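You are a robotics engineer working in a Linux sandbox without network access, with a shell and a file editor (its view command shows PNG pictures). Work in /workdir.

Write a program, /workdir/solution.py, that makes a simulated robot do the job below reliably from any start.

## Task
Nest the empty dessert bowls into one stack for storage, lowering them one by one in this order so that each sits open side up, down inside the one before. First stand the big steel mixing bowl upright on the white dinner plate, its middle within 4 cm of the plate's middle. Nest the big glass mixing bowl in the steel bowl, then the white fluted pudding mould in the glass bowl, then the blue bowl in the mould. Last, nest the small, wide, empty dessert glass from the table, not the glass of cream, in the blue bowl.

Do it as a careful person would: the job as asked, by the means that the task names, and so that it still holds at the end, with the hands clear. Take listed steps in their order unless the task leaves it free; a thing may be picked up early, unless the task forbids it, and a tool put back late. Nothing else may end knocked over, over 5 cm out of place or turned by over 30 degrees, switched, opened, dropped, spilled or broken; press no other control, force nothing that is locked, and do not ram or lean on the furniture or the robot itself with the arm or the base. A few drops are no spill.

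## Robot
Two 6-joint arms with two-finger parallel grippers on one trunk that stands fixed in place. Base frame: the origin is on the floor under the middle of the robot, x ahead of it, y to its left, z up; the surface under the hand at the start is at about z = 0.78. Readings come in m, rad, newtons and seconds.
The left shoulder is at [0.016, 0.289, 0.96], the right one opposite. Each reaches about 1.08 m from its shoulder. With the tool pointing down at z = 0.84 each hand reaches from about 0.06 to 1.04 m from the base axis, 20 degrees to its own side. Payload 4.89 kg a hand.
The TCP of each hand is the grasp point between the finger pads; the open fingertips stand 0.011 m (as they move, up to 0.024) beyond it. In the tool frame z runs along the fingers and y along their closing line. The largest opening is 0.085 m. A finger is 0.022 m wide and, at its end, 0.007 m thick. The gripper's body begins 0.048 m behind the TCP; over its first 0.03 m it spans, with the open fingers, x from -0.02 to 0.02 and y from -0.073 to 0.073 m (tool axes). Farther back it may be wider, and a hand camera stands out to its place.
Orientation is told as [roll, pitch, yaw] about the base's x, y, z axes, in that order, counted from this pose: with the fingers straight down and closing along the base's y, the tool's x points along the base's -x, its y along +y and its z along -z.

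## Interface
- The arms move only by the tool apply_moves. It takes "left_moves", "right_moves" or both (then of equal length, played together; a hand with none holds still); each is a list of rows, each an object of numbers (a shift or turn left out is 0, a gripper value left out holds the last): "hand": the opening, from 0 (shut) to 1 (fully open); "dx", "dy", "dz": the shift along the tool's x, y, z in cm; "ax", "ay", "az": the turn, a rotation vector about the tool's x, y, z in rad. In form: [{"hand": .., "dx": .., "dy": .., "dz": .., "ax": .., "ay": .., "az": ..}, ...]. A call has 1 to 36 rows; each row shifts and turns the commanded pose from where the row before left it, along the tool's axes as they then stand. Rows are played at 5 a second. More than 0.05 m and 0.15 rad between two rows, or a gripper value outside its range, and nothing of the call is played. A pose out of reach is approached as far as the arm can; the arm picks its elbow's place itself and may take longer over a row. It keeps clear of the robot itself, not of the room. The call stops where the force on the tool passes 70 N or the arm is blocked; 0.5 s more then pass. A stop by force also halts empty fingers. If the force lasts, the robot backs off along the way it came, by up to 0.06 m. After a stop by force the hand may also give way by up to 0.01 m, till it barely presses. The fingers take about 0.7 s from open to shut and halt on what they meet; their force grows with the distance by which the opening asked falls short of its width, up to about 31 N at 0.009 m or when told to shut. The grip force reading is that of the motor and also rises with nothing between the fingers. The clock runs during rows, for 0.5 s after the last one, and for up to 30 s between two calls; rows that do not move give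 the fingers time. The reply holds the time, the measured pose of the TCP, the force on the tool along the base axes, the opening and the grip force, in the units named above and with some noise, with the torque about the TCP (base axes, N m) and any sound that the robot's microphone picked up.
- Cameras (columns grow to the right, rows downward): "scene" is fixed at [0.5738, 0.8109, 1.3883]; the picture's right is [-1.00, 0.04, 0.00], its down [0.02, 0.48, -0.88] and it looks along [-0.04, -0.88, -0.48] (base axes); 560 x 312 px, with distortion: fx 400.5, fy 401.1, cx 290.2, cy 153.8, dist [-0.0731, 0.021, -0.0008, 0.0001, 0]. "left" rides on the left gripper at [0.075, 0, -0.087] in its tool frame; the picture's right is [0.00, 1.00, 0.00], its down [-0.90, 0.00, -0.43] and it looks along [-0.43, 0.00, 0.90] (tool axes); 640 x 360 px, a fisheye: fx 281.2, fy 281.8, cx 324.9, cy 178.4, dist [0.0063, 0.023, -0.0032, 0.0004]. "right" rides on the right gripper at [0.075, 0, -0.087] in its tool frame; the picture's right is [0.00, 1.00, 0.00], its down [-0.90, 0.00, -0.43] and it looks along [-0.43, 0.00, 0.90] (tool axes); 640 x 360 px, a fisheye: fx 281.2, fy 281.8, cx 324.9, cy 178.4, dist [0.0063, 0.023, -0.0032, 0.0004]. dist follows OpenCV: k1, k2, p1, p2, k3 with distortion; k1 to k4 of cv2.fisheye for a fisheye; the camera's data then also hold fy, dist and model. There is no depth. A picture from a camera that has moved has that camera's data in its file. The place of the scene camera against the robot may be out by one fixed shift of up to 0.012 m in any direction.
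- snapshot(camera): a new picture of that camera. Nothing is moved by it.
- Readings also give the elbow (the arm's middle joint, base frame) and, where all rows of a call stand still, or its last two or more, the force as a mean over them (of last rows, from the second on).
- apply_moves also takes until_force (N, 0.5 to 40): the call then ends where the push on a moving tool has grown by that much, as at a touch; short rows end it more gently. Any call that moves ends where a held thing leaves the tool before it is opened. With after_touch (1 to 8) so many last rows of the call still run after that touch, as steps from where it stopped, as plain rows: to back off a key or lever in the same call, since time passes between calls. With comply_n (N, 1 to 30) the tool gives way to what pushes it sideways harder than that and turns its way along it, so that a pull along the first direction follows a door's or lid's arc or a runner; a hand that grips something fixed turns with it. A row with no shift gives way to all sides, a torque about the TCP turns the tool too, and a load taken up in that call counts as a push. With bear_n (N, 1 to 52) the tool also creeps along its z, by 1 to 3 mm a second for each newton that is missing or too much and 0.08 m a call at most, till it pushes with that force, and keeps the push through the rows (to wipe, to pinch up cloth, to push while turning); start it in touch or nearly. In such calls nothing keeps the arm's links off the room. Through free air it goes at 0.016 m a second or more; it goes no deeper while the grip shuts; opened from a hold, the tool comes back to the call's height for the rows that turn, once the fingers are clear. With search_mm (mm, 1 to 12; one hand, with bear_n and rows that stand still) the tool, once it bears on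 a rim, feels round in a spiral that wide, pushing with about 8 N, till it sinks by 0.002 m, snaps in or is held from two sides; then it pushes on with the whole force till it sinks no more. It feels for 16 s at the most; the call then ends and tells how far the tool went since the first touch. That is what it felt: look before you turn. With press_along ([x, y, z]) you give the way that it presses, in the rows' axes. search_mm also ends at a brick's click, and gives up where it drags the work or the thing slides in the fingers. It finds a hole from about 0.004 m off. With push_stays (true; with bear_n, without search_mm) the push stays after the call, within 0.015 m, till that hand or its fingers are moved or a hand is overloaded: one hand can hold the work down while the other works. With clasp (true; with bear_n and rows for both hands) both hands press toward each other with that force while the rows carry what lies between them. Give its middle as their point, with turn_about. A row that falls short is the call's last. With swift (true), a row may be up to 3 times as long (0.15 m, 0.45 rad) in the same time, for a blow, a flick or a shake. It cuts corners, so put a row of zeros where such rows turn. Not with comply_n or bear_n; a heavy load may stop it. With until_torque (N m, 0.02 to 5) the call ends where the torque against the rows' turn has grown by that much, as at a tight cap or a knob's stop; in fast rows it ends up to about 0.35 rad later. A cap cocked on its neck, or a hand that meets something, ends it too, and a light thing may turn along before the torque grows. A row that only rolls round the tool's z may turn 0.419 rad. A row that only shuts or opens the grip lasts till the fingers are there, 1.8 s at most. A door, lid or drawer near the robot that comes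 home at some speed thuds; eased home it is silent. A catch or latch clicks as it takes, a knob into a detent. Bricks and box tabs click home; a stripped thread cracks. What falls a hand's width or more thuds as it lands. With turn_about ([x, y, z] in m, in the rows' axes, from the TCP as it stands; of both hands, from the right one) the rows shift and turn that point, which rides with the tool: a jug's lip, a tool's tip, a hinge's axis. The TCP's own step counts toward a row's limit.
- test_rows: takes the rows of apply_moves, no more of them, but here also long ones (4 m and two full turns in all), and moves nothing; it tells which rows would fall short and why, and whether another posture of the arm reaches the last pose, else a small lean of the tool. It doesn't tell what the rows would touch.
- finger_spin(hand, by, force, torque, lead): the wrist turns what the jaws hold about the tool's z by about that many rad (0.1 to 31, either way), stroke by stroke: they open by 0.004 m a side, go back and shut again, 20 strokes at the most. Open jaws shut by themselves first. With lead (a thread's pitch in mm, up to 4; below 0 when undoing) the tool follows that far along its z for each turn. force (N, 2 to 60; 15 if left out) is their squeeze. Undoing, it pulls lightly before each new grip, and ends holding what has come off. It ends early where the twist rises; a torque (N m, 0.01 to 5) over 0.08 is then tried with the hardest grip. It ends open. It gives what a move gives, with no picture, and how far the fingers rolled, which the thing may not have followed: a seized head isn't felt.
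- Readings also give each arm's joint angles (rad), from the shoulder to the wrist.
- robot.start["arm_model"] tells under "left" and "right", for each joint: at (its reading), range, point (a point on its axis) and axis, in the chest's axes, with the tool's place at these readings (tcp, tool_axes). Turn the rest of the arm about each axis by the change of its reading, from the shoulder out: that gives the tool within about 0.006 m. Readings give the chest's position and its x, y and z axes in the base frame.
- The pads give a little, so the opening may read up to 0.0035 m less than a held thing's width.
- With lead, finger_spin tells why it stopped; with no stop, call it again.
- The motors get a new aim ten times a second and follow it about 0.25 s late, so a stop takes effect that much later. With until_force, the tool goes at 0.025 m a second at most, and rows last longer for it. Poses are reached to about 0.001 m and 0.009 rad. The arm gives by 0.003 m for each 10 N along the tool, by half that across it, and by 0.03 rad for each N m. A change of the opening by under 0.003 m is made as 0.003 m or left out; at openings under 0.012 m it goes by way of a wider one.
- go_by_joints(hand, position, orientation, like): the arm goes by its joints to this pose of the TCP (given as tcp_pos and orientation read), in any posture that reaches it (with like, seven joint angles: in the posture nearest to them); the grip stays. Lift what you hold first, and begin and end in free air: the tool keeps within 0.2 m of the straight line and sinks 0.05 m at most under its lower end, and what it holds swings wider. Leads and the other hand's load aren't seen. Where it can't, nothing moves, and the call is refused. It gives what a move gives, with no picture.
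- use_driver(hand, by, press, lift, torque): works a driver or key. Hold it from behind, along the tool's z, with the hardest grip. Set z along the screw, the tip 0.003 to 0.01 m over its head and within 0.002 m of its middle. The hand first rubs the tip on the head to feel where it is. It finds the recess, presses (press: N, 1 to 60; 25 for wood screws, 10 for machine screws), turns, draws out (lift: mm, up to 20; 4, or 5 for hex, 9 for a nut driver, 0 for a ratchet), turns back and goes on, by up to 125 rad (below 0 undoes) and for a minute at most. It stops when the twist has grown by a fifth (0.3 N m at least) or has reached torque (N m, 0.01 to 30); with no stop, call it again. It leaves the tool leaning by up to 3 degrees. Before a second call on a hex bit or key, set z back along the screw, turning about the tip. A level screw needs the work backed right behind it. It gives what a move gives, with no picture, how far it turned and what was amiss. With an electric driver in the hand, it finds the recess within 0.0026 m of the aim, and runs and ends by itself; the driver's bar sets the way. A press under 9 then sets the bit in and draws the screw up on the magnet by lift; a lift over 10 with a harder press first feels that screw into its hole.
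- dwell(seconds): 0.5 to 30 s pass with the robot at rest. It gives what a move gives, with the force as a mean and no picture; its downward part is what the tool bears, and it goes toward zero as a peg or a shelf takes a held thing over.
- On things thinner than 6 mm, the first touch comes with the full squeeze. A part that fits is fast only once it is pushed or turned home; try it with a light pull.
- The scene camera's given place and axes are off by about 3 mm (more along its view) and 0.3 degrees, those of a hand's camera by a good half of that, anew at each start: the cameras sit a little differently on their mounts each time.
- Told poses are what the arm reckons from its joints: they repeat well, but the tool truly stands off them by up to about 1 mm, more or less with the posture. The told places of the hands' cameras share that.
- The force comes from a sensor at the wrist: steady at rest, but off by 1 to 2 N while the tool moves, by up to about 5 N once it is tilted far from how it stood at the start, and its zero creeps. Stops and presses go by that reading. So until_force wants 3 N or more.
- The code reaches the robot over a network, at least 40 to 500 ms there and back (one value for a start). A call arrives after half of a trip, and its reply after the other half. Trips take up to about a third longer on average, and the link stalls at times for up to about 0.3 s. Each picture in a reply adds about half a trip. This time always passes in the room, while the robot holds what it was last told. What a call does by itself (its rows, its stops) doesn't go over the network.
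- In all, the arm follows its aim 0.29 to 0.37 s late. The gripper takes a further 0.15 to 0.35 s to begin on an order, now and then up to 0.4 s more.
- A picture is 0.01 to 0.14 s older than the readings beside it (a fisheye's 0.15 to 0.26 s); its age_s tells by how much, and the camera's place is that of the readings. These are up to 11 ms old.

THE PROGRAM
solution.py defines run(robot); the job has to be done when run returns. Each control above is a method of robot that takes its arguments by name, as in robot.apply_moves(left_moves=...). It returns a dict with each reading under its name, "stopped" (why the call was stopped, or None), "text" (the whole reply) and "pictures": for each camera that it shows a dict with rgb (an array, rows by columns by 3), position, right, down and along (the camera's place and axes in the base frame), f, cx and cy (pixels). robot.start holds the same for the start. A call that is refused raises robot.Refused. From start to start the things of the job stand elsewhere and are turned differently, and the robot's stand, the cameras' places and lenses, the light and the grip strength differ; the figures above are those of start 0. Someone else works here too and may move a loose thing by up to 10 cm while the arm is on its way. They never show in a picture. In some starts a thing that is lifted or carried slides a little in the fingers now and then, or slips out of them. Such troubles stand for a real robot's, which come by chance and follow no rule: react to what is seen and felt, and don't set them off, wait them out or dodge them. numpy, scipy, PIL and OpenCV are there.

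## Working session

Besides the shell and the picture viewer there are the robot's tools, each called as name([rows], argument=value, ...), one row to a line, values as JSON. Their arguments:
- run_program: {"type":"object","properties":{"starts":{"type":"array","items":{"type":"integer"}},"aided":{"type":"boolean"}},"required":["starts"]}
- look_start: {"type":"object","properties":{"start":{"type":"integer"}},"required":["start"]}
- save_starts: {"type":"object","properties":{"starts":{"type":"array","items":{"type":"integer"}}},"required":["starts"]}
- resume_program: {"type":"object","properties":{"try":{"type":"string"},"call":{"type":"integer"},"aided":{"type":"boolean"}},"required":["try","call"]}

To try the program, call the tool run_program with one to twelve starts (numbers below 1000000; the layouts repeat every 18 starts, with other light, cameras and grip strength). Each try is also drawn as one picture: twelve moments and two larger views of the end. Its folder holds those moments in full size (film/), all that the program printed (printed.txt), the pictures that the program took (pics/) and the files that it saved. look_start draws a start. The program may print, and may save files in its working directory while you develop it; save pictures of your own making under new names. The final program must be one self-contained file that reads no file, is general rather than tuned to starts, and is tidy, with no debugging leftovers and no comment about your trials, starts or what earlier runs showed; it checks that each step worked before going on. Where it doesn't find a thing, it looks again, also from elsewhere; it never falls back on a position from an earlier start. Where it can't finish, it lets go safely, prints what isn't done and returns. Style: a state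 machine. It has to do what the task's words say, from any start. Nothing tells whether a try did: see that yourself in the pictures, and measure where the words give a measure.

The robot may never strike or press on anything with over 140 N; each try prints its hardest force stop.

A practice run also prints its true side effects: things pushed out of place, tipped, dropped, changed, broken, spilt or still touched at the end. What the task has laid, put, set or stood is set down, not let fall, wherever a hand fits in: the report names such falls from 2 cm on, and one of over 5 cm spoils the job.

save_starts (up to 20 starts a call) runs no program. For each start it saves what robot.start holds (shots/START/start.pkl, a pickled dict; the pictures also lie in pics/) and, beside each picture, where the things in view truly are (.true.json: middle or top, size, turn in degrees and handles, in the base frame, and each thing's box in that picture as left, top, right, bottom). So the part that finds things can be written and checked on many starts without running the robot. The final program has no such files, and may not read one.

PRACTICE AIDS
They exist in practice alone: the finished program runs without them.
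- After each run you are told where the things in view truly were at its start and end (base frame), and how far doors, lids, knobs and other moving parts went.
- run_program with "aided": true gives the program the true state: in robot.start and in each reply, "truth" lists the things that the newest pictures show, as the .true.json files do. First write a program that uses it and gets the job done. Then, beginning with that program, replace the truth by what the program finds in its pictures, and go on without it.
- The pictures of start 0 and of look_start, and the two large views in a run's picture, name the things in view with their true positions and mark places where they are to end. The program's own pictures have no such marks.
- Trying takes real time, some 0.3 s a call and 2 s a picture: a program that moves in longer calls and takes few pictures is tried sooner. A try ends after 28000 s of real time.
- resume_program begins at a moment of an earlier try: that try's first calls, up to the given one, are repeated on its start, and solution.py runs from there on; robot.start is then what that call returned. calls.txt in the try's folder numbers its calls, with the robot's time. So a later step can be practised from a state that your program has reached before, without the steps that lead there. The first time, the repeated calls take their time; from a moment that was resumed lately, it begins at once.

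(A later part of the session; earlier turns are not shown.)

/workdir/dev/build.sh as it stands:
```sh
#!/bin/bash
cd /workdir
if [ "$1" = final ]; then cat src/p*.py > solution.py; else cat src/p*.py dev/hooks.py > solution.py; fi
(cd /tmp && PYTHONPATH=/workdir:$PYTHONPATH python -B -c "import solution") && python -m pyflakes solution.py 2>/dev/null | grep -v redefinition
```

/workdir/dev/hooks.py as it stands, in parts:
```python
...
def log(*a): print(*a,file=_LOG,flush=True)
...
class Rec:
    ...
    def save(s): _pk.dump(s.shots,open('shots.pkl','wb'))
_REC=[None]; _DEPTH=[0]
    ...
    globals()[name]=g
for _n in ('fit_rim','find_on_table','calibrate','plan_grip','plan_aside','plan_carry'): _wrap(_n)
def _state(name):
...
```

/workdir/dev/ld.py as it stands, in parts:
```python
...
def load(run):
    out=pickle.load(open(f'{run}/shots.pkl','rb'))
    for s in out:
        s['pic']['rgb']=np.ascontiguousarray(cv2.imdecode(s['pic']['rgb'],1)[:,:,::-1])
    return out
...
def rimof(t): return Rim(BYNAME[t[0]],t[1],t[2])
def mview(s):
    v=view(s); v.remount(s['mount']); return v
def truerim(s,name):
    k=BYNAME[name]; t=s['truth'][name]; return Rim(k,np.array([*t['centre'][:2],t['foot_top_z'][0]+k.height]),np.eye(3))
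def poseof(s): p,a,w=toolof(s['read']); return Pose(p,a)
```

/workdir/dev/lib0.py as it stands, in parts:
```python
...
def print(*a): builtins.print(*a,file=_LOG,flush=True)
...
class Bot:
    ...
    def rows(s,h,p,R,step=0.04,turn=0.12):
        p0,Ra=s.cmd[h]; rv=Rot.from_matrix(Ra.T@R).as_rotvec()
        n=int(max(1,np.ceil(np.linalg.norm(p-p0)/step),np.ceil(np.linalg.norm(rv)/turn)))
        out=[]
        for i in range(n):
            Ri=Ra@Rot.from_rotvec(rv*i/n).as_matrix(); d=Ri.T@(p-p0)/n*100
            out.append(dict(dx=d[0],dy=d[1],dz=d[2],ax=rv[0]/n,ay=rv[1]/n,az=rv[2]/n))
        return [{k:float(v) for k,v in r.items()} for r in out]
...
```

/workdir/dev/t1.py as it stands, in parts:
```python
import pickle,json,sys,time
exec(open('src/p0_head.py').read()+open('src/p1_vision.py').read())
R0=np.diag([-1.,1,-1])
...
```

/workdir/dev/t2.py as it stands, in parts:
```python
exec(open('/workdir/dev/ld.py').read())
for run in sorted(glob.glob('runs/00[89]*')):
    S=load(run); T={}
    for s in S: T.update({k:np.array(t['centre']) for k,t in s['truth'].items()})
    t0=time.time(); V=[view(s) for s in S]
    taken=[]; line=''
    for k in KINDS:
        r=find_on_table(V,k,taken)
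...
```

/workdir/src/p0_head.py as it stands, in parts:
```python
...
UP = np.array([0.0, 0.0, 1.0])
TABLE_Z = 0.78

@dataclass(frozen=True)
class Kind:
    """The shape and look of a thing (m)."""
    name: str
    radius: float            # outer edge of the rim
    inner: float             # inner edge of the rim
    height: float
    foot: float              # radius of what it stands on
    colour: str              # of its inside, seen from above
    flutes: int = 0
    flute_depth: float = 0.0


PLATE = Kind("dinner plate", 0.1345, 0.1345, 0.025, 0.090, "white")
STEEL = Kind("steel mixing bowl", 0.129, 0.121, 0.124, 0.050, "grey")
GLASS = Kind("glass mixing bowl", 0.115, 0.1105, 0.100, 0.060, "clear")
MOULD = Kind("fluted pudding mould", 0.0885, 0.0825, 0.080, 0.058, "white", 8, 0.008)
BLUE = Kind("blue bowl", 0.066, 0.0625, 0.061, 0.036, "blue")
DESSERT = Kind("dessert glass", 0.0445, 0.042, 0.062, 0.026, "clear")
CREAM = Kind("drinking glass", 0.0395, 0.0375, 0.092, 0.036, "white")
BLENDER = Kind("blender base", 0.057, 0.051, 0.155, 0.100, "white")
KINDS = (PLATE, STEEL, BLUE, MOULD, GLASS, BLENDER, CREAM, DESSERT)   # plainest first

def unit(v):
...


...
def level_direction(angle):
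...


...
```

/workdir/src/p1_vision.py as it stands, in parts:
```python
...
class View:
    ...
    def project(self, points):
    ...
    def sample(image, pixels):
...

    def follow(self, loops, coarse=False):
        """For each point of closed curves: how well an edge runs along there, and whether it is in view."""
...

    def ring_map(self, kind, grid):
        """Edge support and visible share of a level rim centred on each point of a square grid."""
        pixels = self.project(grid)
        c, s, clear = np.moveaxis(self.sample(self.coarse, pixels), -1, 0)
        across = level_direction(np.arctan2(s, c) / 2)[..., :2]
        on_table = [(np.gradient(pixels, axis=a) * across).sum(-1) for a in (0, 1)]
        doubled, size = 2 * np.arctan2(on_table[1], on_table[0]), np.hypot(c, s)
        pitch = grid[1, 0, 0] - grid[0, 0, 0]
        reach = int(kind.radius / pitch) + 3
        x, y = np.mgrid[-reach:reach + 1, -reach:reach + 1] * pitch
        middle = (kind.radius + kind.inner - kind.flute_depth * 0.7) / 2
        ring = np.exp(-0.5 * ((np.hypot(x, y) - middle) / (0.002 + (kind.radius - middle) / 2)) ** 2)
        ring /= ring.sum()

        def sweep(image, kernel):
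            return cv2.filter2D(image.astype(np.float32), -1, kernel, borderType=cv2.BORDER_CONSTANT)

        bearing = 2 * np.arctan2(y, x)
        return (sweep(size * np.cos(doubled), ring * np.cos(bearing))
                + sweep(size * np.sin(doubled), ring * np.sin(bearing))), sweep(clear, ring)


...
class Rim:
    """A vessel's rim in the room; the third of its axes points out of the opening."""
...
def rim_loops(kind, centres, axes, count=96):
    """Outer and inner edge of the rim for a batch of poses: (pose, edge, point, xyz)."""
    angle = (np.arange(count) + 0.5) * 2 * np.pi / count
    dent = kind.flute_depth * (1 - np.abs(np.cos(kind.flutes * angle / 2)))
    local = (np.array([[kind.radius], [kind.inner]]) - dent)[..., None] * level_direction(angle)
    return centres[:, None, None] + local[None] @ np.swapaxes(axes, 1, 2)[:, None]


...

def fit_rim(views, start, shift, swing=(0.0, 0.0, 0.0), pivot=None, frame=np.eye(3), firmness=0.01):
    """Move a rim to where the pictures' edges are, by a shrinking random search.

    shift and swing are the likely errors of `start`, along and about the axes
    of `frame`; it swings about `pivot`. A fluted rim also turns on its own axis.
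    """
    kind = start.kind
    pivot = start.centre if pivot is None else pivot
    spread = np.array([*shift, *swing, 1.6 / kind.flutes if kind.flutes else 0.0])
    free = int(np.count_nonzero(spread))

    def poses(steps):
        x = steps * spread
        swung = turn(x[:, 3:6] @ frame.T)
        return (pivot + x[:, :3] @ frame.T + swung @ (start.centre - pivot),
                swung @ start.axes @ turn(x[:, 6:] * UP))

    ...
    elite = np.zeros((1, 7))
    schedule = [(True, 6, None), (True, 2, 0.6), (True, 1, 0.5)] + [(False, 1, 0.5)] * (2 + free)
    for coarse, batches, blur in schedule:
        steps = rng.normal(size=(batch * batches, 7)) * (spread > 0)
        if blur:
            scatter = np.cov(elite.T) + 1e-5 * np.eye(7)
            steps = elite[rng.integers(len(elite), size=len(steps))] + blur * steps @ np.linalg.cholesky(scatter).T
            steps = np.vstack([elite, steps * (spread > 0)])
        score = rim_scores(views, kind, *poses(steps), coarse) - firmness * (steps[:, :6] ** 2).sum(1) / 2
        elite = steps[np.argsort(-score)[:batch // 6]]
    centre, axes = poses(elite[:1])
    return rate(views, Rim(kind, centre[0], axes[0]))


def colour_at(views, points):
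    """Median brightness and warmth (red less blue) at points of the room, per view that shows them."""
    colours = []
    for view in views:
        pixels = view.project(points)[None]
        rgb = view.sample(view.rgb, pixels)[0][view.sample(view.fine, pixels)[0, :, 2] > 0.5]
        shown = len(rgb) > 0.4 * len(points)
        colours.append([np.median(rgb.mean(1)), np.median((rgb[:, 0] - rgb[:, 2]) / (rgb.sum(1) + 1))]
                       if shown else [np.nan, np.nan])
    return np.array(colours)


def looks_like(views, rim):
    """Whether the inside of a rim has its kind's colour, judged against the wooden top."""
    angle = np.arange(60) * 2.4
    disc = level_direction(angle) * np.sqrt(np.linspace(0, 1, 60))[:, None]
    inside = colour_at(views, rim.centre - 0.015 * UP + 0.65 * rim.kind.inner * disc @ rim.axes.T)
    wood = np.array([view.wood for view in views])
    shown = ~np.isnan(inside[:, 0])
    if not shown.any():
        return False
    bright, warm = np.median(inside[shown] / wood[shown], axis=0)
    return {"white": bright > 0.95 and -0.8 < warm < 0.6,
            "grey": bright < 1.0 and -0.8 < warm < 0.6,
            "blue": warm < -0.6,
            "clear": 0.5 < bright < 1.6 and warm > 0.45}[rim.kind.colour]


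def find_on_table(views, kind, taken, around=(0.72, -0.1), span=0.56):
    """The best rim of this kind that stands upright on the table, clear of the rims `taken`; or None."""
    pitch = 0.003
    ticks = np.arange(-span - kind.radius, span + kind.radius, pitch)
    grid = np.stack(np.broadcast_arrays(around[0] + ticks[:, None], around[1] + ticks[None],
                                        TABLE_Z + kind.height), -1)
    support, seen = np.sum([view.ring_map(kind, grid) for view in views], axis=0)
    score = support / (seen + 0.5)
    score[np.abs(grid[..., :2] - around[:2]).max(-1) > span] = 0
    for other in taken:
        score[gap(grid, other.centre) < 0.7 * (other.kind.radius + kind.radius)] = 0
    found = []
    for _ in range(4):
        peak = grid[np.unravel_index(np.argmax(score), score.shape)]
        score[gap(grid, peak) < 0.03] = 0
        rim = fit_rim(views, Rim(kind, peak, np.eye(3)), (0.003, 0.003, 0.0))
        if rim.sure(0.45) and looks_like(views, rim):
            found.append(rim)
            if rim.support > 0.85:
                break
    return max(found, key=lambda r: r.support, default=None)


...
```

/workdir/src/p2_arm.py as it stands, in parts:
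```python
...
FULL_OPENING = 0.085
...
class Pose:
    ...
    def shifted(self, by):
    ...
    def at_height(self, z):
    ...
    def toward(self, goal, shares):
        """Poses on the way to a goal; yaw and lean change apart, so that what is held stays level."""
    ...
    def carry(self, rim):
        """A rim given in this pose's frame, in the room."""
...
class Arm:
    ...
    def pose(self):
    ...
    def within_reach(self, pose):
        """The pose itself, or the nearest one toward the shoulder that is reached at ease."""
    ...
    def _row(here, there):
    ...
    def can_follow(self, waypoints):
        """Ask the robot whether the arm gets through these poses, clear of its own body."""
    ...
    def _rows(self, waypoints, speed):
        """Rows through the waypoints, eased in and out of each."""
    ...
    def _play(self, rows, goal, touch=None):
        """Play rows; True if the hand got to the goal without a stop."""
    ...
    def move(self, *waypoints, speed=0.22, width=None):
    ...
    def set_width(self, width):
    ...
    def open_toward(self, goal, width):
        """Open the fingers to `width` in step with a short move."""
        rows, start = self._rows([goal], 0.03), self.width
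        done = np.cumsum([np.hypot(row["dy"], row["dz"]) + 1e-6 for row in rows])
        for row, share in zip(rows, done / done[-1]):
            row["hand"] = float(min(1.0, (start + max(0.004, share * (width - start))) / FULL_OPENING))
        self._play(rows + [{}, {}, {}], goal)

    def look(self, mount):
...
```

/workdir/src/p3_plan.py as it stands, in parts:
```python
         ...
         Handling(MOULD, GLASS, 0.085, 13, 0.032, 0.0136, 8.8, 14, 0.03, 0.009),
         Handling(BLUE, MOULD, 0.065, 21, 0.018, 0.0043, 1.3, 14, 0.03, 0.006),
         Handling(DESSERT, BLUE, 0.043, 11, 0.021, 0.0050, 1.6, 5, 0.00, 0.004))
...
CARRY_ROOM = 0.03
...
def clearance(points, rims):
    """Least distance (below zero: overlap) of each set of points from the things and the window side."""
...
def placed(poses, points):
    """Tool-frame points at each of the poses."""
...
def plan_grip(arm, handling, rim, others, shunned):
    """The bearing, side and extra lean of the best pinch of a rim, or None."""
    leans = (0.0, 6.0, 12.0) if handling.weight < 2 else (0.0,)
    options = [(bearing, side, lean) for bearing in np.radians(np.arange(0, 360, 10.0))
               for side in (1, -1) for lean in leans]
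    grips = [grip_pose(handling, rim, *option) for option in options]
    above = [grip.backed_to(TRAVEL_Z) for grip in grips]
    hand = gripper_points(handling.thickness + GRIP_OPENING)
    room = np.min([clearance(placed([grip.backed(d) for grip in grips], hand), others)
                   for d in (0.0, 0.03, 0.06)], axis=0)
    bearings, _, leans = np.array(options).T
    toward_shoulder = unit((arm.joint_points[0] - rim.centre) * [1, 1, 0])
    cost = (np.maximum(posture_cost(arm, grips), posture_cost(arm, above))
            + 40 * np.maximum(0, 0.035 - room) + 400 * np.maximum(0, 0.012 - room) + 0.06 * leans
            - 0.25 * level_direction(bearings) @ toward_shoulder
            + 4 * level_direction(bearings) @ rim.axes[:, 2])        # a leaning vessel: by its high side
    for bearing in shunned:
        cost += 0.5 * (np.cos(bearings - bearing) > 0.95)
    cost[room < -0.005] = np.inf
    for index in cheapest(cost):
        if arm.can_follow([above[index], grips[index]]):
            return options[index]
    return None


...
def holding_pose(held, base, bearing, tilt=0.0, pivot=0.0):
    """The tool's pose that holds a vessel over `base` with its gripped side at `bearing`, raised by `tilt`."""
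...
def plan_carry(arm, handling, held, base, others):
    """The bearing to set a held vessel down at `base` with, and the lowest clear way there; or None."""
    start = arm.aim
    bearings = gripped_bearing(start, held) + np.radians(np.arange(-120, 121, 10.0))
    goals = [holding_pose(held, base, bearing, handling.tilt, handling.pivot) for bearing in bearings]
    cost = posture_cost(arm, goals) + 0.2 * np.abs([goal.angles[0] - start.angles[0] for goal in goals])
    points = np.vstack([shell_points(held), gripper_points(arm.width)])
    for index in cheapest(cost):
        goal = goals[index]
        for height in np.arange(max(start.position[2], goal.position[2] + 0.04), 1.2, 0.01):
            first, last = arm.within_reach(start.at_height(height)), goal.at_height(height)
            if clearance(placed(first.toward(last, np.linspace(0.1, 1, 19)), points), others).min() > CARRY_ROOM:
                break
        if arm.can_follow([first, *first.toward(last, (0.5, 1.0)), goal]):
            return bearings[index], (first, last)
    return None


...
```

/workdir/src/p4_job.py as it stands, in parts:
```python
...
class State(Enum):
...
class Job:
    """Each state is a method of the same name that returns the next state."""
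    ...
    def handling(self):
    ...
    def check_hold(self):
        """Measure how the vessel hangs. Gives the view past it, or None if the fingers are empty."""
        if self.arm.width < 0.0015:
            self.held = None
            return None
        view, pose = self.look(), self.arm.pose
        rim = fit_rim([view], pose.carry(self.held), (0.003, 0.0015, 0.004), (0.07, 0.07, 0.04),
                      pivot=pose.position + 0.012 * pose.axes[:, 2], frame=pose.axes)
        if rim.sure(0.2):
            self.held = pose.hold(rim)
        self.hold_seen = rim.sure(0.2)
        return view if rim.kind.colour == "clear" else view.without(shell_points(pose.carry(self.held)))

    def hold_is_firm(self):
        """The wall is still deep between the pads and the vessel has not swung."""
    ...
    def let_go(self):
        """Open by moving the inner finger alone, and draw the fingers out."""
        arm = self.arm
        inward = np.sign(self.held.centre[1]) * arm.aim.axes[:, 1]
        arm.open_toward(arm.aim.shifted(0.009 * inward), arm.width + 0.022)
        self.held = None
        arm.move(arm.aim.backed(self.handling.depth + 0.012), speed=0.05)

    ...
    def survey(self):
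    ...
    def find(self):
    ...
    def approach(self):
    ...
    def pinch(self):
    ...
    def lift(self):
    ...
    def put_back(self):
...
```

View /tmp/a.png

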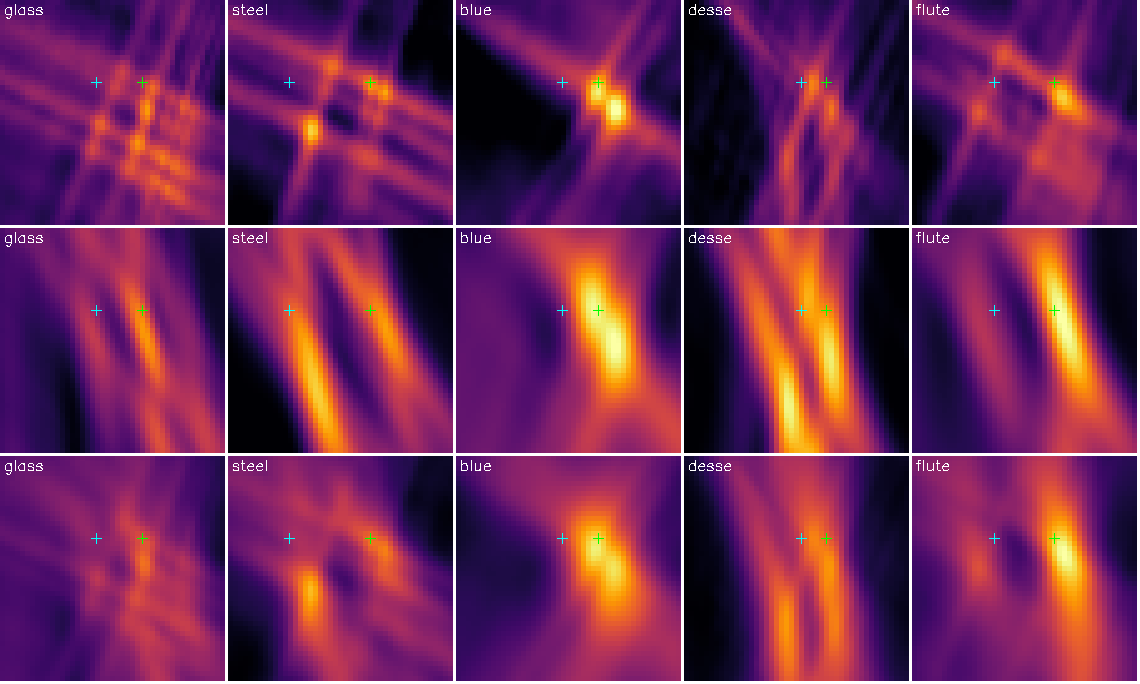

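```bash
cd /workdir && cat > dev/prof3.py <<'E'
exec(open('/workdir/dev/ld.py').read())
S=load('runs/010_start0')
sets={GLASS:([0,3,12,16,20],[13,17,21]),STEEL:([1,4],[5]),BLUE:([0,3,42],[43]),DESSERT:([1,2,60],[61]),MOULD:([0,1,30],[31]),PLATE:([0,1,2,4],[5]),CREAM:([0,1,2,3,42],[43]),BLENDER:([0,2,3,42],[60])}
def loops(k,R,rho,c,ax,eye,count=96):
    a=(np.arange(count)+.5)*2*np.pi/count; dent=k.flute_depth*(1-np.abs(np.cos(k.flutes*a/2)))
    p=c+((R-dent)[:,None]*level_direction(a))@ax.T; t=np.roll(p,-1,0)-np.roll(p,1,0)
    n=unit(np.cross(t,eye-p)); return np.array([p+rho*n,p-rho*n])
for k,(far,near) in sets.items():
    Rs=k.radius+np.arange(-0.007,0.0041,0.0005); zs=np.arange(0.003,-0.0091,-0.001); rhos=np.arange(0.0005,0.0061,0.0005)
    tot=[]
    for idx in (far,near):
      M=np.zeros((len(Rs),len(zs),len(rhos),2))
      for i in idx:
        if k.name not in S[i]['truth']: continue
        v=mview(S[i]); t=truerim(S[i],k.name)
        if k.flutes: t.axes=fit_rim([v],t,(0.001,0.001,0)).axes
        for a,R in enumerate(Rs):
          for b,z in enumerate(zs):
            L=np.array([loops(k,R,rho,t.centre+z*UP,t.axes,v.position) for rho in rhos]); al,cl=v.follow(L); M[a,b]+=al.sum(2)/(cl.sum(2)+5)/len(idx)
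      tot.append(M)
    for name,M in (('far',tot[0]),('near',tot[1]),('both',(tot[0]+tot[1])/2)):
        T=M.mean(3); out=[]
        T2=T.copy()
        for _ in range(3):
            a,b,c=np.unravel_index(np.argmax(T2),T.shape); out.append(f'R{Rs[a]*1000:.1f} z{(k.height+zs[b])*1000:.0f} rho{rhos[c]*1000:.1f} ({M[a,b,c,0]:.2f},{M[a,b,c,1]:.2f})')
            T2[max(0,a-2):a+3,max(0,b-2):b+3,max(0,c-2):c+3]=0
        print(k.name[:7],name,' | '.join(out))
E
python dev/prof3.py
```

```text
glass m far R115.0 z98 rho0.5 (0.45,0.46) | R114.0 z101 rho0.5 (0.43,0.41) | R115.5 z95 rho0.5 (0.40,0.40)
glass m near R113.0 z97 rho2.0 (0.48,0.45) | R116.0 z95 rho1.5 (0.39,0.52) | R114.5 z94 rho0.5 (0.41,0.49)
glass m both R115.0 z98 rho0.5 (0.45,0.42) | R113.0 z97 rho2.0 (0.48,0.36) | R114.5 z94 rho0.5 (0.39,0.42)
steel m far R123.0 z117 rho0.5 (0.61,0.58) | R127.0 z119 rho4.0 (0.50,0.61) | R124.5 z115 rho0.5 (0.47,0.56)
steel m near R123.0 z119 rho0.5 (0.58,0.48) | R126.5 z121 rho3.5 (0.53,0.49) | R130.0 z123 rho0.5 (0.53,0.42)
steel m both R123.0 z119 rho0.5 (0.56,0.53) | R126.5 z121 rho3.5 (0.51,0.50) | R130.0 z123 rho0.5 (0.50,0.44)
blue bo far R65.5 z60 rho0.5 (0.66,0.66) | R67.0 z58 rho0.5 (0.63,0.64) | R67.5 z55 rho0.5 (0.62,0.60)
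blue bo near R67.5 z58 rho0.5 (0.70,0.59) | R66.0 z60 rho0.5 (0.58,0.63) | R69.0 z58 rho0.5 (0.36,0.63)
blue bo both R67.5 z58 rho0.5 (0.65,0.61) | R66.0 z60 rho0.5 (0.61,0.65) | R66.0 z57 rho1.5 (0.66,0.39)
dessert far R43.0 z53 rho2.5 (0.56,0.59) | R40.5 z53 rho0.5 (0.55,0.57) | R42.5 z56 rho2.5 (0.57,0.55)
dessert near R43.0 z62 rho0.5 (0.46,0.39) | R44.5 z59 rho0.5 (0.48,0.33) | R43.0 z54 rho2.5 (0.37,0.43)
dessert both R43.0 z54 rho2.5 (0.46,0.51) | R44.5 z59 rho0.5 (0.52,0.44) | R43.5 z62 rho0.5 (0.43,0.50)
fluted  far R89.5 z78 rho0.5 (0.72,0.70) | R89.0 z81 rho0.5 (0.65,0.66) | R90.0 z75 rho0.5 (0.65,0.62)
fluted  near R89.5 z78 rho0.5 (0.57,0.55) | R85.0 z78 rho3.5 (0.57,0.40) | R91.0 z77 rho0.5 (0.43,0.48)
fluted  both R89.5 z78 rho0.5 (0.64,0.62) | R91.0 z77 rho0.5 (0.48,0.58) | R85.5 z78 rho3.5 (0.63,0.39)
dinner  far R134.5 z23 rho0.5 (0.74,0.75) | R135.0 z20 rho0.5 (0.70,0.71) | R134.0 z26 rho0.5 (0.69,0.70)
dinner  near R134.0 z23 rho0.5 (0.69,0.65) | R135.0 z26 rho0.5 (0.47,0.48) | R135.5 z23 rho0.5 (0.31,0.62)
dinner  both R134.0 z23 rho0.5 (0.73,0.68) | R135.5 z22 rho0.5 (0.48,0.67) | R134.5 z26 rho0.5 (0.57,0.56)
drinkin far R38.0 z94 rho0.5 (0.45,0.44) | R36.0 z89 rho0.5 (0.44,0.41) | R38.5 z89 rho2.0 (0.36,0.46)
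drinkin near R32.5 z95 rho0.5 (0.00,0.00) | R32.5 z95 rho0.5 (0.00,0.00) | R32.5 z95 rho0.5 (0.00,0.00)
drinkin both R38.0 z94 rho0.5 (0.22,0.22) | R36.0 z89 rho0.5 (0.22,0.21) | R38.5 z89 rho2.0 (0.18,0.23)
blender far R53.5 z156 rho0.5 (0.42,0.42) | R55.0 z155 rho0.5 (0.38,0.41) | R52.0 z156 rho0.5 (0.41,0.34)
blender near R50.0 z153 rho0.5 (0.51,0.56) | R53.0 z153 rho2.5 (0.48,0.55) | R51.5 z155 rho0.5 (0.50,0.51)
blender both R52.5 z156 rho0.5 (0.45,0.43) | R53.5 z154 rho2.0 (0.43,0.42) | R56.5 z154 rho0.5 (0.41,0.43)
```

```bash
cd /workdir && cat > /tmp/a.py <<'E'
exec(open('/workdir/dev/ld.py').read())
S=load('runs/010_start0'); rows=[]
for i in (3,12,13,17):
    v=mview(S[i]); t=truerim(S[i],GLASS.name)
    a=np.linspace(0,2*np.pi,1000); r=np.arange(0.128,0.100,-0.0002)
    P=t.centre-0.002*UP+r[:,None,None]*level_direction(a)[None]
    im=v.sample(v.lens['rgb'].astype(np.float32),v.project(P))[:,:,::-1]; im=np.clip((im-60)*2,0,255).astype(np.uint8).copy()
    for rr in (0.110,0.115,0.120): im[int(round((0.128-rr)/0.0002)),::10]=(0,255,0)
    d=v.position-t.centre; b=np.arctan2(d[1],d[0])%(2*np.pi); cv2.circle(im,(int(b/2/np.pi*1000),5),4,(0,0,255),-1); print(np.round(d,3))
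    rows.append(np.pad(im,((0,3),(0,0),(0,0))))
v=mview(S[14]); rows.append(cv2.resize(v.lens['rgb'][0:250,60:393,::-1],(1000,750),interpolation=cv2.INTER_CUBIC)[:650])
cv2.imwrite('/tmp/a.png',np.vstack(rows))
E
python /tmp/a.py
```

```text
[-0.14   0.165  0.306]
[-0.094  0.     0.301]
[-0.164  0.037  0.128]
[-0.163  0.036  0.128]
```

View /tmp/a.png

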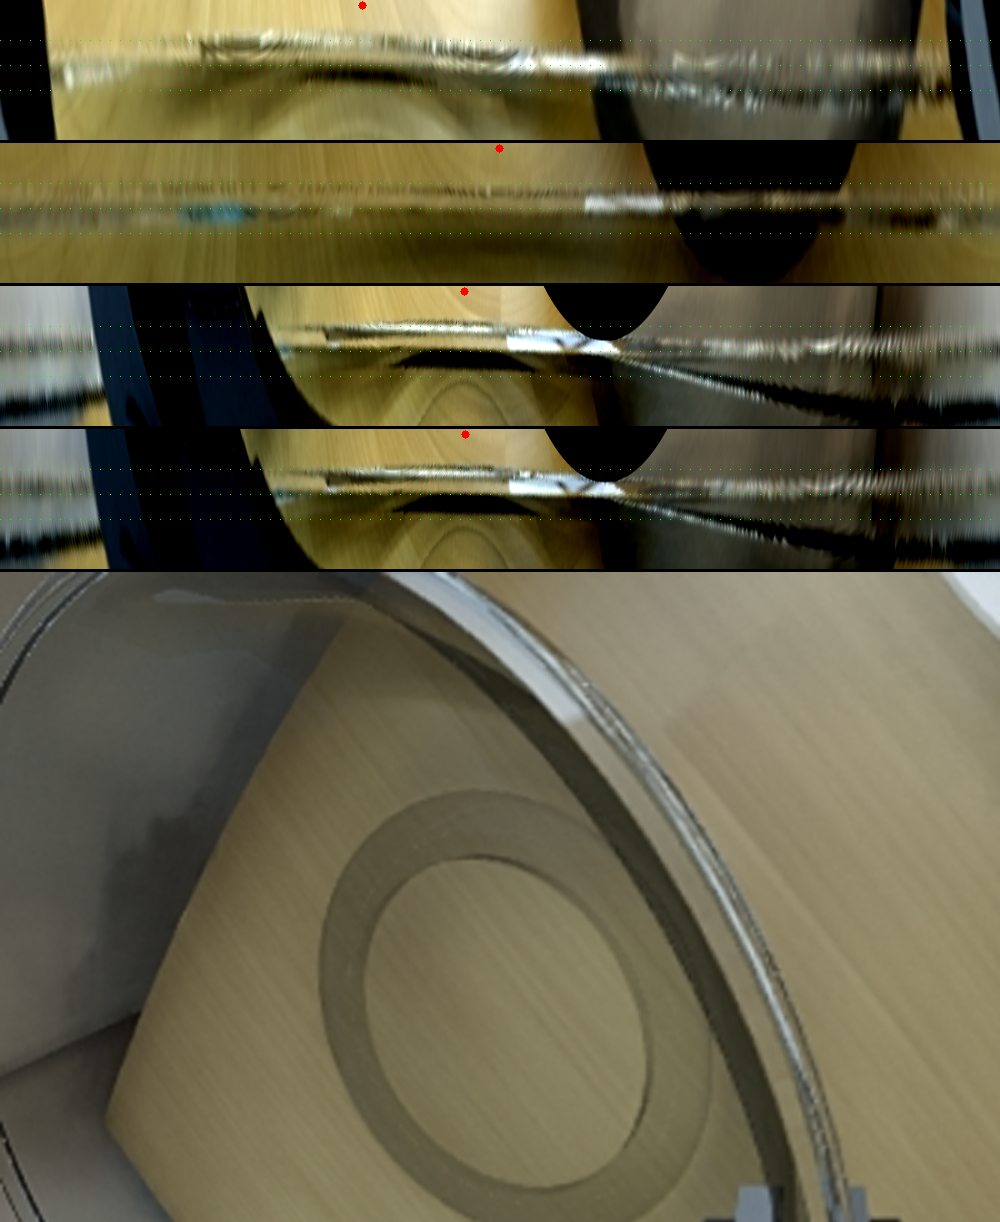

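```bash
cd /workdir && python - <<'E'
s=open('src/p0_head.py').read()
a=s.index('@dataclass(frozen=True)\nclass Kind'); b=s.index('KINDS =')
s=s[:a]+'''@dataclass(frozen=True)
class Kind:
    """The shape and look of a thing (m)."""
    name: str
    radius: float
    height: float
    foot: float              # radius of what it stands on
    edges: tuple             # radius and height of the outer and the inner edge that its rim shows
    colour: str              # of its inside, seen from above
    flutes: int = 0
    flute_depth: float = 0.0


PLATE = Kind("dinner plate", 0.135, 0.025, 0.090, ((0.1342, 0.023), (0.1342, 0.023)), "white")
STEEL = Kind("steel mixing bowl", 0.130, 0.125, 0.050, ((0.130, 0.123), (0.123, 0.119)), "grey")
GLASS = Kind("glass mixing bowl", 0.116, 0.101, 0.060, ((0.119, 0.0965), (0.1145, 0.0975)), "clear")
MOULD = Kind("fluted pudding mould", 0.090, 0.080, 0.058, ((0.0895, 0.078), (0.081, 0.077)), "white", 8, 0.008)
BLUE = Kind("blue bowl", 0.067, 0.061, 0.036, ((0.0675, 0.058), (0.066, 0.060)), "blue")
DESSERT = Kind("dessert glass", 0.045, 0.063, 0.026, ((0.0447, 0.059), (0.0425, 0.061)), "clear")
CREAM = Kind("drinking glass", 0.040, 0.092, 0.036, ((0.0395, 0.092), (0.0375, 0.092)), "white")
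BLENDER = Kind("blender base", 0.057, 0.155, 0.100, ((0.056, 0.154), (0.051, 0.154)), "white")
'''+s[b:]
open('src/p0_head.py','w').write(s)

s=open('src/p1_vision.py').read()
s=s.replace('''        middle = (kind.radius + kind.inner - kind.flute_depth * 0.7) / 2
        ring = np.exp(-0.5 * ((np.hypot(x, y) - middle) / (0.002 + (kind.radius - middle) / 2)) ** 2)
''','''        (outer, _), (inner, _) = kind.edges
        middle = (outer + inner - kind.flute_depth * 0.7) / 2
        ring = np.exp(-0.5 * ((np.hypot(x, y) - middle) / (0.002 + (outer - middle) / 2)) ** 2)
''')
s=s.replace('''    local = (np.array([[kind.radius], [kind.inner]]) - dent)[..., None] * level_direction(angle)
''','''    local = np.array([(radius - dent)[:, None] * level_direction(angle) + (height - kind.height) * UP
                      for radius, height in kind.edges])
''')
s=s.replace("0.65 * rim.kind.inner * disc","0.6 * rim.kind.radius * disc")
s=s.replace("pivot=None, frame=np.eye(3), firmness=0.01):","spin=0.04, pivot=None, frame=np.eye(3)):")
s=s.replace("A fluted rim also turns on its own axis.","A fluted rim also turns on its own\n    axis, by about `spin`.")
s=s.replace("1.6 / kind.flutes if kind.flutes else 0.0","spin if kind.flutes else 0.0")
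s=s.replace("- firmness * (steps[:, :6] ** 2).sum(1) / 2","- 0.005 * (steps[:, :6] ** 2).sum(1)")
s=s.replace("Rim(kind, peak, np.eye(3)), (0.003, 0.003, 0.0))","Rim(kind, peak, np.eye(3)), (0.003, 0.003, 0.0), spin=0.2)")
s=s.replace('''                                        TABLE_Z + kind.height), -1)''','''                                        TABLE_Z + kind.edges[0][1]), -1)''')
s=s.replace("        rim = fit_rim(views, Rim(kind, peak, np.eye(3)), (0.003, 0.003, 0.0), spin=0.2)","        guess = Rim(kind, np.array([*peak[:2], TABLE_Z + kind.height]), np.eye(3))\n        rim = fit_rim(views, guess, (0.003, 0.003, 0.0), spin=0.2)")
s=s.replace('''def colour_at(''','''def fit_held(view, pose, held):
    """Refit a pinched rim, which may have slid or swung between the pads; the search widens if need be."""
    best = None
    for looseness in (1.0, 2.5):
        rim = fit_rim([view], pose.carry(held), looseness * np.array([0.002, 0.001, 0.003]),
                      looseness * np.array([0.06, 0.05, 0.05]), 0.02,
                      pose.position + 0.012 * pose.axes[:, 2], pose.axes)
        best = rim if best is None or rim.support > best.support + 0.02 else best
        if best.support > 0.9:
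            break
    return best


def colour_at(''')
open('src/p1_vision.py','w').write(s)
E
cat > dev/t3.py <<'E'
exec(open('/workdir/dev/ld.py').read())
from collections import defaultdict
def ev(runs,verbose=False,only=None):
  E=defaultdict(list)
  for run in runs:
    S=run if isinstance(run,list) else load(run)
    for i,s in enumerate(S):
        st,nm=s['tag'].split(' ',1); k=[k for k in KINDS if k.name.startswith(nm)][0]
        if only and k.name!=only: continue
        t=s['truth'].get(k.name)
        if t is None or st=='SURVEY': continue
        v=s.setdefault('v',None) or mview(s); s['v']=v; P={p[0]:rimof(p) for p in s['places']}
        if st=='FIND':
            r=find_on_table([v],k,[],around=np.array(t['centre']),span=0.05)
            if r is None: continue
        elif st=='APPROACH':
            g=P[k.name]; g.centre[2]=TABLE_Z+k.height; r=fit_rim([v],g,(0.003,0.003,0))
        elif s['held']: r=fit_held(v,poseof(s),rimof(s['held'])); st='HELD'
        elif st=='INSPECT':
            if not S[i-1]['tag'].startswith('INSP') or (S[i-2]['tag'].startswith('INSP') and not S[i-3]['tag'].startswith('INSP')): continue
            r=fit_rim([mview(S[i-1]),v],Rim(k,np.array(t['centre'])+k.height/2*UP,P[k.name].axes),(0.005,0.005,0.002),(0.1,0.1,0),0.08)
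        else: continue
        e=r.middle-t['centre']; d=unit((v.position-r.centre)*[1,1,0]); e=np.array([e@d,e@np.cross(UP,d),e[2]])*1000
        E[k.name,st].append([*e,r.tilt-t['tilt'],r.support])
        if verbose and (np.abs(e).max()>3.5 or abs(r.tilt-t['tilt'])>3): print('   ',run if isinstance(run,str) else '',i,s['tag'],np.round(E[k.name,st][-1],2))
  for key,v in E.items():
    v=np.array(v); print(key[0][:7],key[1][:4],len(v),'mean',np.round(v.mean(0)[:4],1),'max',np.round(np.abs(v).max(0)[:4],1),'sup min',round(v[:,4].min(),2))
if __name__=='__main__': ev(sys.argv[1:],True)
E
time python dev/t3.py runs/010_start0; python dev/t2.py | grep '^      '
```

```text
    runs/010_start0 14 LIFT glass m [-0.88 -1.76 -4.84  0.06  0.94]
    runs/010_start0 15 CARRY glass m [ 0.11 -2.07 -5.59  1.02  0.94]
    runs/010_start0 18 LIFT glass m [-1.03 -1.69 -3.94  0.74  0.94]
    runs/010_start0 19 CARRY glass m [-1.45 -1.79 -5.29  0.08  0.94]
    runs/010_start0 22 LIFT glass m [-1.04 -1.41 -3.88  0.92  0.92]
    runs/010_start0 29 INSPECT glass m [-6.82  3.17  2.17  2.81  0.91]
    runs/010_start0 34 LOWER fluted  [-9.39 -3.94 -0.33 -0.21  0.76]
    runs/010_start0 35 LOWER fluted  [-13.98  -2.89   1.25   1.38   0.76]
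    runs/010_start0 36 LOWER fluted  [-10.62  -5.2    4.92   4.38   0.8 ]
    runs/010_start0 37 LOWER fluted  [-8.69 -3.64  6.12  5.3   0.73]
    runs/010_start0 38 LOWER fluted  [-9.33  1.4  -4.01  0.8   0.8 ]
    runs/010_start0 39 LOWER fluted  [-6.89  4.48 -4.83  1.51  0.84]
steel m FIND 1 mean [ 0.3 -0.6  0.5  0. ] max [0.3 0.6 0.5 0. ] sup min 0.97
steel m APPR 1 mean [ 0.2 -0.5  0.5  0. ] max [0.2 0.5 0.5 0. ] sup min 0.95
steel m HELD 4 mean [ 0.3 -0.7  0.9  0.5] max [1.4 1.2 1.5 0.6] sup min 0.85
steel m INSP 1 mean [-1.  -0.2  0.1  0.3] max [1.  0.2 0.1 0.3] sup min 0.98
glass m FIND 3 mean [-0.8  0.9  0.5  0. ] max [1.4 1.2 0.5 0. ] sup min 0.89
glass m APPR 3 mean [ 0.7 -0.8  0.5  0. ] max [1.  0.9 0.5 0. ] sup min 0.91
glass m HELD 8 mean [-0.2 -1.6 -3.7  0.7] max [1.8 2.1 5.6 1.4] sup min 0.92
glass m INSP 2 mean [-2.6  0.8  1.8  1.6] max [6.8 3.2 2.2 2.8] sup min 0.91
fluted  FIND 1 mean [-0.3 -0.1  0.   0. ] max [0.3 0.1 0.  0. ] sup min 0.97
fluted  APPR 1 mean [-0.3 -0.5  0.   0. ] max [0.3 0.5 0.  0. ] sup min 0.96
fluted  HELD 8 mean [-7.1 -1.1  0.7  2. ] max [14.   5.2  6.1  5.3] sup min 0.73
fluted  INSP 1 mean [0.3 0.4 0.6 0.5] max [0.3 0.4 0.6 0.5] sup min 0.99
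blue bo FIND 1 mean [-0.2 -0.8 -0.5  0. ] max [0.2 0.8 0.5 0. ] sup min 0.97
blue bo APPR 1 mean [ 0.1 -0.5 -0.5  0. ] max [0.1 0.5 0.5 0. ] sup min 0.96
blue bo HELD 14 mean [ 0.  -0.2  0.9 -0.3] max [1.5 1.  2.1 0.8] sup min 0.95
blue bo INSP 1 mean [ 0.5 -0.3  1.   0.6] max [0.5 0.3 1.  0.6] sup min 0.97
dessert FIND 1 mean [ 0.4 -0.6  0.5  0. ] max [0.4 0.6 0.5 0. ] sup min 0.97
dessert APPR 1 mean [-0.   0.3  0.5  0. ] max [0.  0.3 0.5 0. ] sup min 0.87
dessert HELD 4 mean [-0.2  0.2  1.  -0.3] max [0.9 0.4 2.1 0.7] sup min 0.89
dessert INSP 1 mean [-0.5  0.5  2.6 -0.9] max [0.5 0.5 2.6 0.9] sup min 0.95
      dinne [-0.2 -0.6  1.8] 0.99 steel [-1.2  0.4 -0. ] 0.96 blue  [0.1 1.7 0.1] 0.99 flute [ 1.  -0.1  2.7] 0.98 glass [ 2.1 -0.7 -1.7] 0.96 blend [1.9 2.9 0.2] 0.95 drink [ 1.4 -1.3 -2.9] 0.81 desse [-0.7 -0.2 -0.6] 0.91
      dinne [-0.1 -0.   0.6] 0.99 steel [-0.7  0.1 -1. ] 0.97 blue  [-1.4  1.  -0.1] 0.99 flute [ 0.3 -0.2  0.5] 0.99 glass [ 1.7 -0.5 -2.4] 0.95 blend [ 0.8  0.5 -0.2] 0.98 drink [-0.2 -0.2 -0.6] 0.90 desse [-1.2 -0.5 -0.6] 0.92
      dinne [ 0.8 -0.1  1.7] 0.99 steel [0.9 1.9 0.2] 0.97 blue  [2.3 0.4 0.5] 0.99 flute [ 2.1 -1.3  1.1] 0.98 glass [ 4.3 -4.1 -2.3] 0.93 blend [ 3.5  2.4 -0.3] 0.99 drink [ 1.6  0.5 -0.3] 0.86 desse [ 0.7 -0.  -0.6] 0.94
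      dinne [-1.4  1.6  2.3] 0.99 steel [-1.5  2.2  1.2] 0.97 blue  [ 0.8  1.5 -0.4] 0.99 flute [-0.7  0.3  1.1] 0.98 glass [ 0.8 -1.2 -1.2] 0.93 blend [2.1 4.  0.7] 0.99 drink [-0.2  1.3 -0.2] 0.83 desse [-1.2  2.2 -0.3] 0.87
      dinne [-0.2  0.9  1.2] 0.99 steel [ 0.1  0.9 -0. ] 0.96 blue  [-0.3 -0.2  0.1] 0.99 flute [-0.4  0.2  0.8] 0.98 glass [ 1.2 -2.6 -1.6] 0.97 blend [1.9 0.4 0.5] 0.98 drink [ 0.9  0.3 -1. ] 0.83 desse [-0.3  0.3 -0.8] 0.92
      dinne [-0.2  0.6  1.6] 0.99 steel [-0.3  2.6  0.2] 0.97 blue  [ 0.3  0.5 -0.6] 0.99 flute [ 0.6 -0.3 -0.4] 0.97 glass [ 0.8 -1.3 -2.5] 0.96 blend [ 2.2  2.2 -0. ] 0.99 drink [ 0.3  0.7 -0.2] 0.81 desse [-0.3 -0.4 -0.9] 0.93
      dinne [1.  0.6 0.2] 0.99 steel [ 0.6  1.4 -0.4] 0.97 blue  [0.2 1.6 0.4] 0.99 flute [ 1.7  0.8 -0.6] 0.98 glass [ 2.5 -0.7 -1.3] 0.95 blend [2.6 1.3 0.1] 0.99 drink [ 0.6  0.9 -0.1] 0.88 desse [ 0.8  0.1 -1.4] 0.90
real	0m12.735s
user	0m11.789s
sys	0m1.193s
```

```bash
cd /workdir && python - <<'E'
s=open('src/p1_vision.py').read()
s=s.replace('''def find_on_table(views, kind, taken, around=(0.72, -0.1), span=0.56):
    """The best rim of this kind that stands upright on the table, clear of the rims `taken`; or None."""
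''','''def find_upright(views, kind, taken, around=(0.72, -0.1), span=0.56, floor=TABLE_Z):
    """The best rim of this kind that stands upright at height `floor`, clear of the rims `taken`; or None."""
''')
s=s.replace("TABLE_Z + kind.edges[0][1]), -1)","floor + kind.edges[0][1]), -1)").replace("[*peak[:2], TABLE_Z + kind.height]","[*peak[:2], floor + kind.height]")
open('src/p1_vision.py','w').write(s)

s=open('src/p2_arm.py').read()
s=s.replace('''        rows, start = self._rows([goal], 0.03), self.width
        done = np.cumsum([np.hypot(row["dy"], row["dz"]) + 1e-6 for row in rows])
        for row, share in zip(rows, done / done[-1]):
            row["hand"] = float(min(1.0, (start + max(0.004, share * (width - start))) / FULL_OPENING))
        self._play(rows + [{}, {}, {}], goal)
''','''        step = {name: value / 3 for name, value in self._row(self.aim, goal).items()}
        openings = np.linspace(self.width, width, 4)[1:] / FULL_OPENING
        self._play([{**step, "hand": float(min(1.0, opening))} for opening in openings] + [{}, {}], goal)
''')
open('src/p2_arm.py','w').write(s)

s=open('src/p3_plan.py').read()
s=s.replace('''    options = [(bearing, side, lean) for bearing in np.radians(np.arange(0, 360, 10.0))
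               for side in (1, -1) for lean in leans]
''','''    count = rim.kind.flutes or 36                                    # a fluted wall: on the crest of a flute
    around = np.arctan2(rim.axes[1, 0], rim.axes[0, 0]) + np.arange(count) * 2 * np.pi / count
    options = [(bearing, side, lean) for bearing in around for side in (1, -1) for lean in leans]
''')
s=s.replace("0.018, 0.0043, 1.3, 14, 0.03, 0.006","0.018, 0.0043, 1.3, 14, 0.06, 0.006")
s=s.replace('''        goal = goals[index]
        for height in np.arange(max(start.position[2], goal.position[2] + 0.04), 1.2, 0.01):
            first, last = arm.within_reach(start.at_height(height)), goal.at_height(height)
            if clearance(placed(first.toward(last, np.linspace(0.1, 1, 19)), points), others).min() > CARRY_ROOM:
                break
        if arm.can_follow([first, *first.toward(last, (0.5, 1.0)), goal]):
''','''        goal = goals[index]
        level = holding_pose(held, base, bearings[index], min(handling.tilt, start.carry(held).tilt), handling.pivot)
        for height in np.arange(max(start.position[2], goal.position[2] + 0.04), 1.2, 0.01):
            first, last = arm.within_reach(start.at_height(height)), level.at_height(height)
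            if clearance(placed(first.toward(last, np.linspace(0.1, 1, 19)), points), others).min() > CARRY_ROOM:
                break
        if arm.can_follow([first, *first.toward(last, (0.5, 1.0)), goal]):
''')
open('src/p3_plan.py','w').write(s)

s=open('src/p4_job.py').read()
s=s.replace('find_on_table','find_upright')
s=s.replace('''        rim = fit_rim([view], pose.carry(self.held), (0.003, 0.0015, 0.004), (0.07, 0.07, 0.04),
                      pivot=pose.position + 0.012 * pose.axes[:, 2], frame=pose.axes)
''','''        rim = fit_held(view, pose, self.held)
''')
s=s.replace('''        """Open by moving the inner finger alone, and draw the fingers out."""
        arm = self.arm
        inward = np.sign(self.held.centre[1]) * arm.aim.axes[:, 1]
        arm.open_toward(arm.aim.shifted(0.009 * inward), arm.width + 0.022)
        self.held = None
''','''        """Loosen the pinch, open further by moving the inner finger alone, and draw the fingers out."""
        arm = self.arm
        inward = np.sign(self.held.centre[1]) * arm.aim.axes[:, 1]
        arm.set_width(max(0.0125, arm.width + 0.006))
        self.held = None
        arm.open_toward(arm.aim.shifted(0.006 * inward), arm.width + 0.012)
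''')
open('src/p4_job.py','w').write(s)
E
sed -i 's/find_on_table/find_upright/g' dev/hooks.py dev/t3.py dev/t2.py; sed -i "s/('fit_rim',/('fit_held','fit_rim',/" dev/hooks.py
cat > dev/ex6.py <<'E'
def run(robot):
    global ORDER
    r=_REC[0]=Rec(robot); j=r.job=Job(r); O=ORDER
    try:
        j.survey()
        for n,sets in ((1,[(.035,16),(.040,17),(.045,18),(.050,20),(.045,21)]),(2,[(.032,13),(.040,14)]),(0,[(.045,14)])):
          j.nested=n
          for d,sl in sets:
            ORDER=tuple(replace(h,depth=d,slope=sl) if i==n else h for i,h in enumerate(O)); log('#####',n,d,sl)
            j.find(); j.approach()
            if j.pinch() is not State.LIFT: continue
            j.lift(); a=j.arm; p=a.aim
            a.move(p.shifted(0.06*UP),p.shifted(0.02*UP),p.shifted(0.05*UP),speed=0.22); j.check_hold(); j.hold_is_firm(); j.put_back()
    except Exception: log(_tb.format_exc()); print('CRASH',_tb.format_exc()[-300:])
    finally: r.save()
E
dev/build.sh; cat dev/ex6.py >> solution.py
```

```text
(no output)
```

run_program(starts=[8], aided=true)

```text
start 8: the program ran to its end; ended at 354 s after 160 calls; force stops 0; side effects: none; picture: runs/011_start8/film.png
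truly, at the start (base frame, m): steel mixing bowl middle [0.5, 0.19, 0.842], turned -90.0 degrees; dinner plate middle [0.52, -0.12, 0.792], turned -90.0 degrees; glass mixing bowl middle [0.887, -0.389, 0.83], turned -157.0 degrees; steel bowl top [0.5, 0.19, 0.784], turned -90.0 degrees; fluted pudding mould middle [0.464, -0.411, 0.82], turned -124.0 degrees; glass bowl top [0.887, -0.389, 0.786], turned -157.0 degrees; blue bowl middle [0.994, -0.102, 0.811], turned 176.0 degrees; mould top [0.464, -0.411, 0.785], turned -124.0 degrees; dessert glass middle [0.67, 0.02, 0.811], turned -90.0 degrees; blender speed dial middle [0.757, 0.059, 0.857], turned to 0.0 degrees (shut 0.0, open 135.0); teaspoon middle [0.742, 0.274, 0.834], turned -75.0 degrees; pulse button middle [0.763, 0.054, 0.818], slid to -0.0 (shut 0.0, open 0.003); small black cup middle [0.748, 0.245, 0.808], turned -90.0 degrees; blender base middle [0.845, 0.059, 0.857], turned -90.0 degrees
truly, at the end (base frame, m): steel mixing bowl middle [0.499, 0.189, 0.842], turned -90.0 degrees; dinner plate middle [0.52, -0.12, 0.792], turned -90.0 degrees; glass mixing bowl middle [0.883, -0.398, 0.83], turned -157.0 degrees; steel bowl top [0.499, 0.189, 0.784], turned -90.0 degrees; fluted pudding mould middle [0.463, -0.409, 0.82], turned -122.0 degrees; glass bowl top [0.883, -0.398, 0.786], turned -157.0 degrees; blue bowl middle [0.994, -0.102, 0.811], turned 176.0 degrees; mould top [0.463, -0.409, 0.785], turned -122.0 degrees; dessert glass middle [0.67, 0.02, 0.811], turned -90.0 degrees; blender speed dial middle [0.757, 0.059, 0.857], turned to 0.0 degrees (shut 0.0, open 135.0); pulse button middle [0.763, 0.054, 0.818], slid to -0.0 (shut 0.0, open 0.003); small black cup middle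 [0.748, 0.245, 0.808], turned -90.0 degrees; teaspoon middle [0.742, 0.274, 0.834], turned -75.0 degrees; drinking glass middle [0.758, -0.141, 0.826], turned -90.0 degrees; blender base middle [0.845, 0.059, 0.857], turned -90.0 degrees
truly, parts that move: blender speed dial turns from 0 (shut) to 135 (open) degrees: 0 at the start, 0 to 0 on the way, 0 at the end; pulse button slides from 0 (shut) to 3 (open) mm: -0 at the start, -0 to -0 on the way, -0 at the end; jug safety pin slides from 0 (shut) to 5 (open) mm: -0 at the start, -0 to -0 on the way, -0 at the end
```

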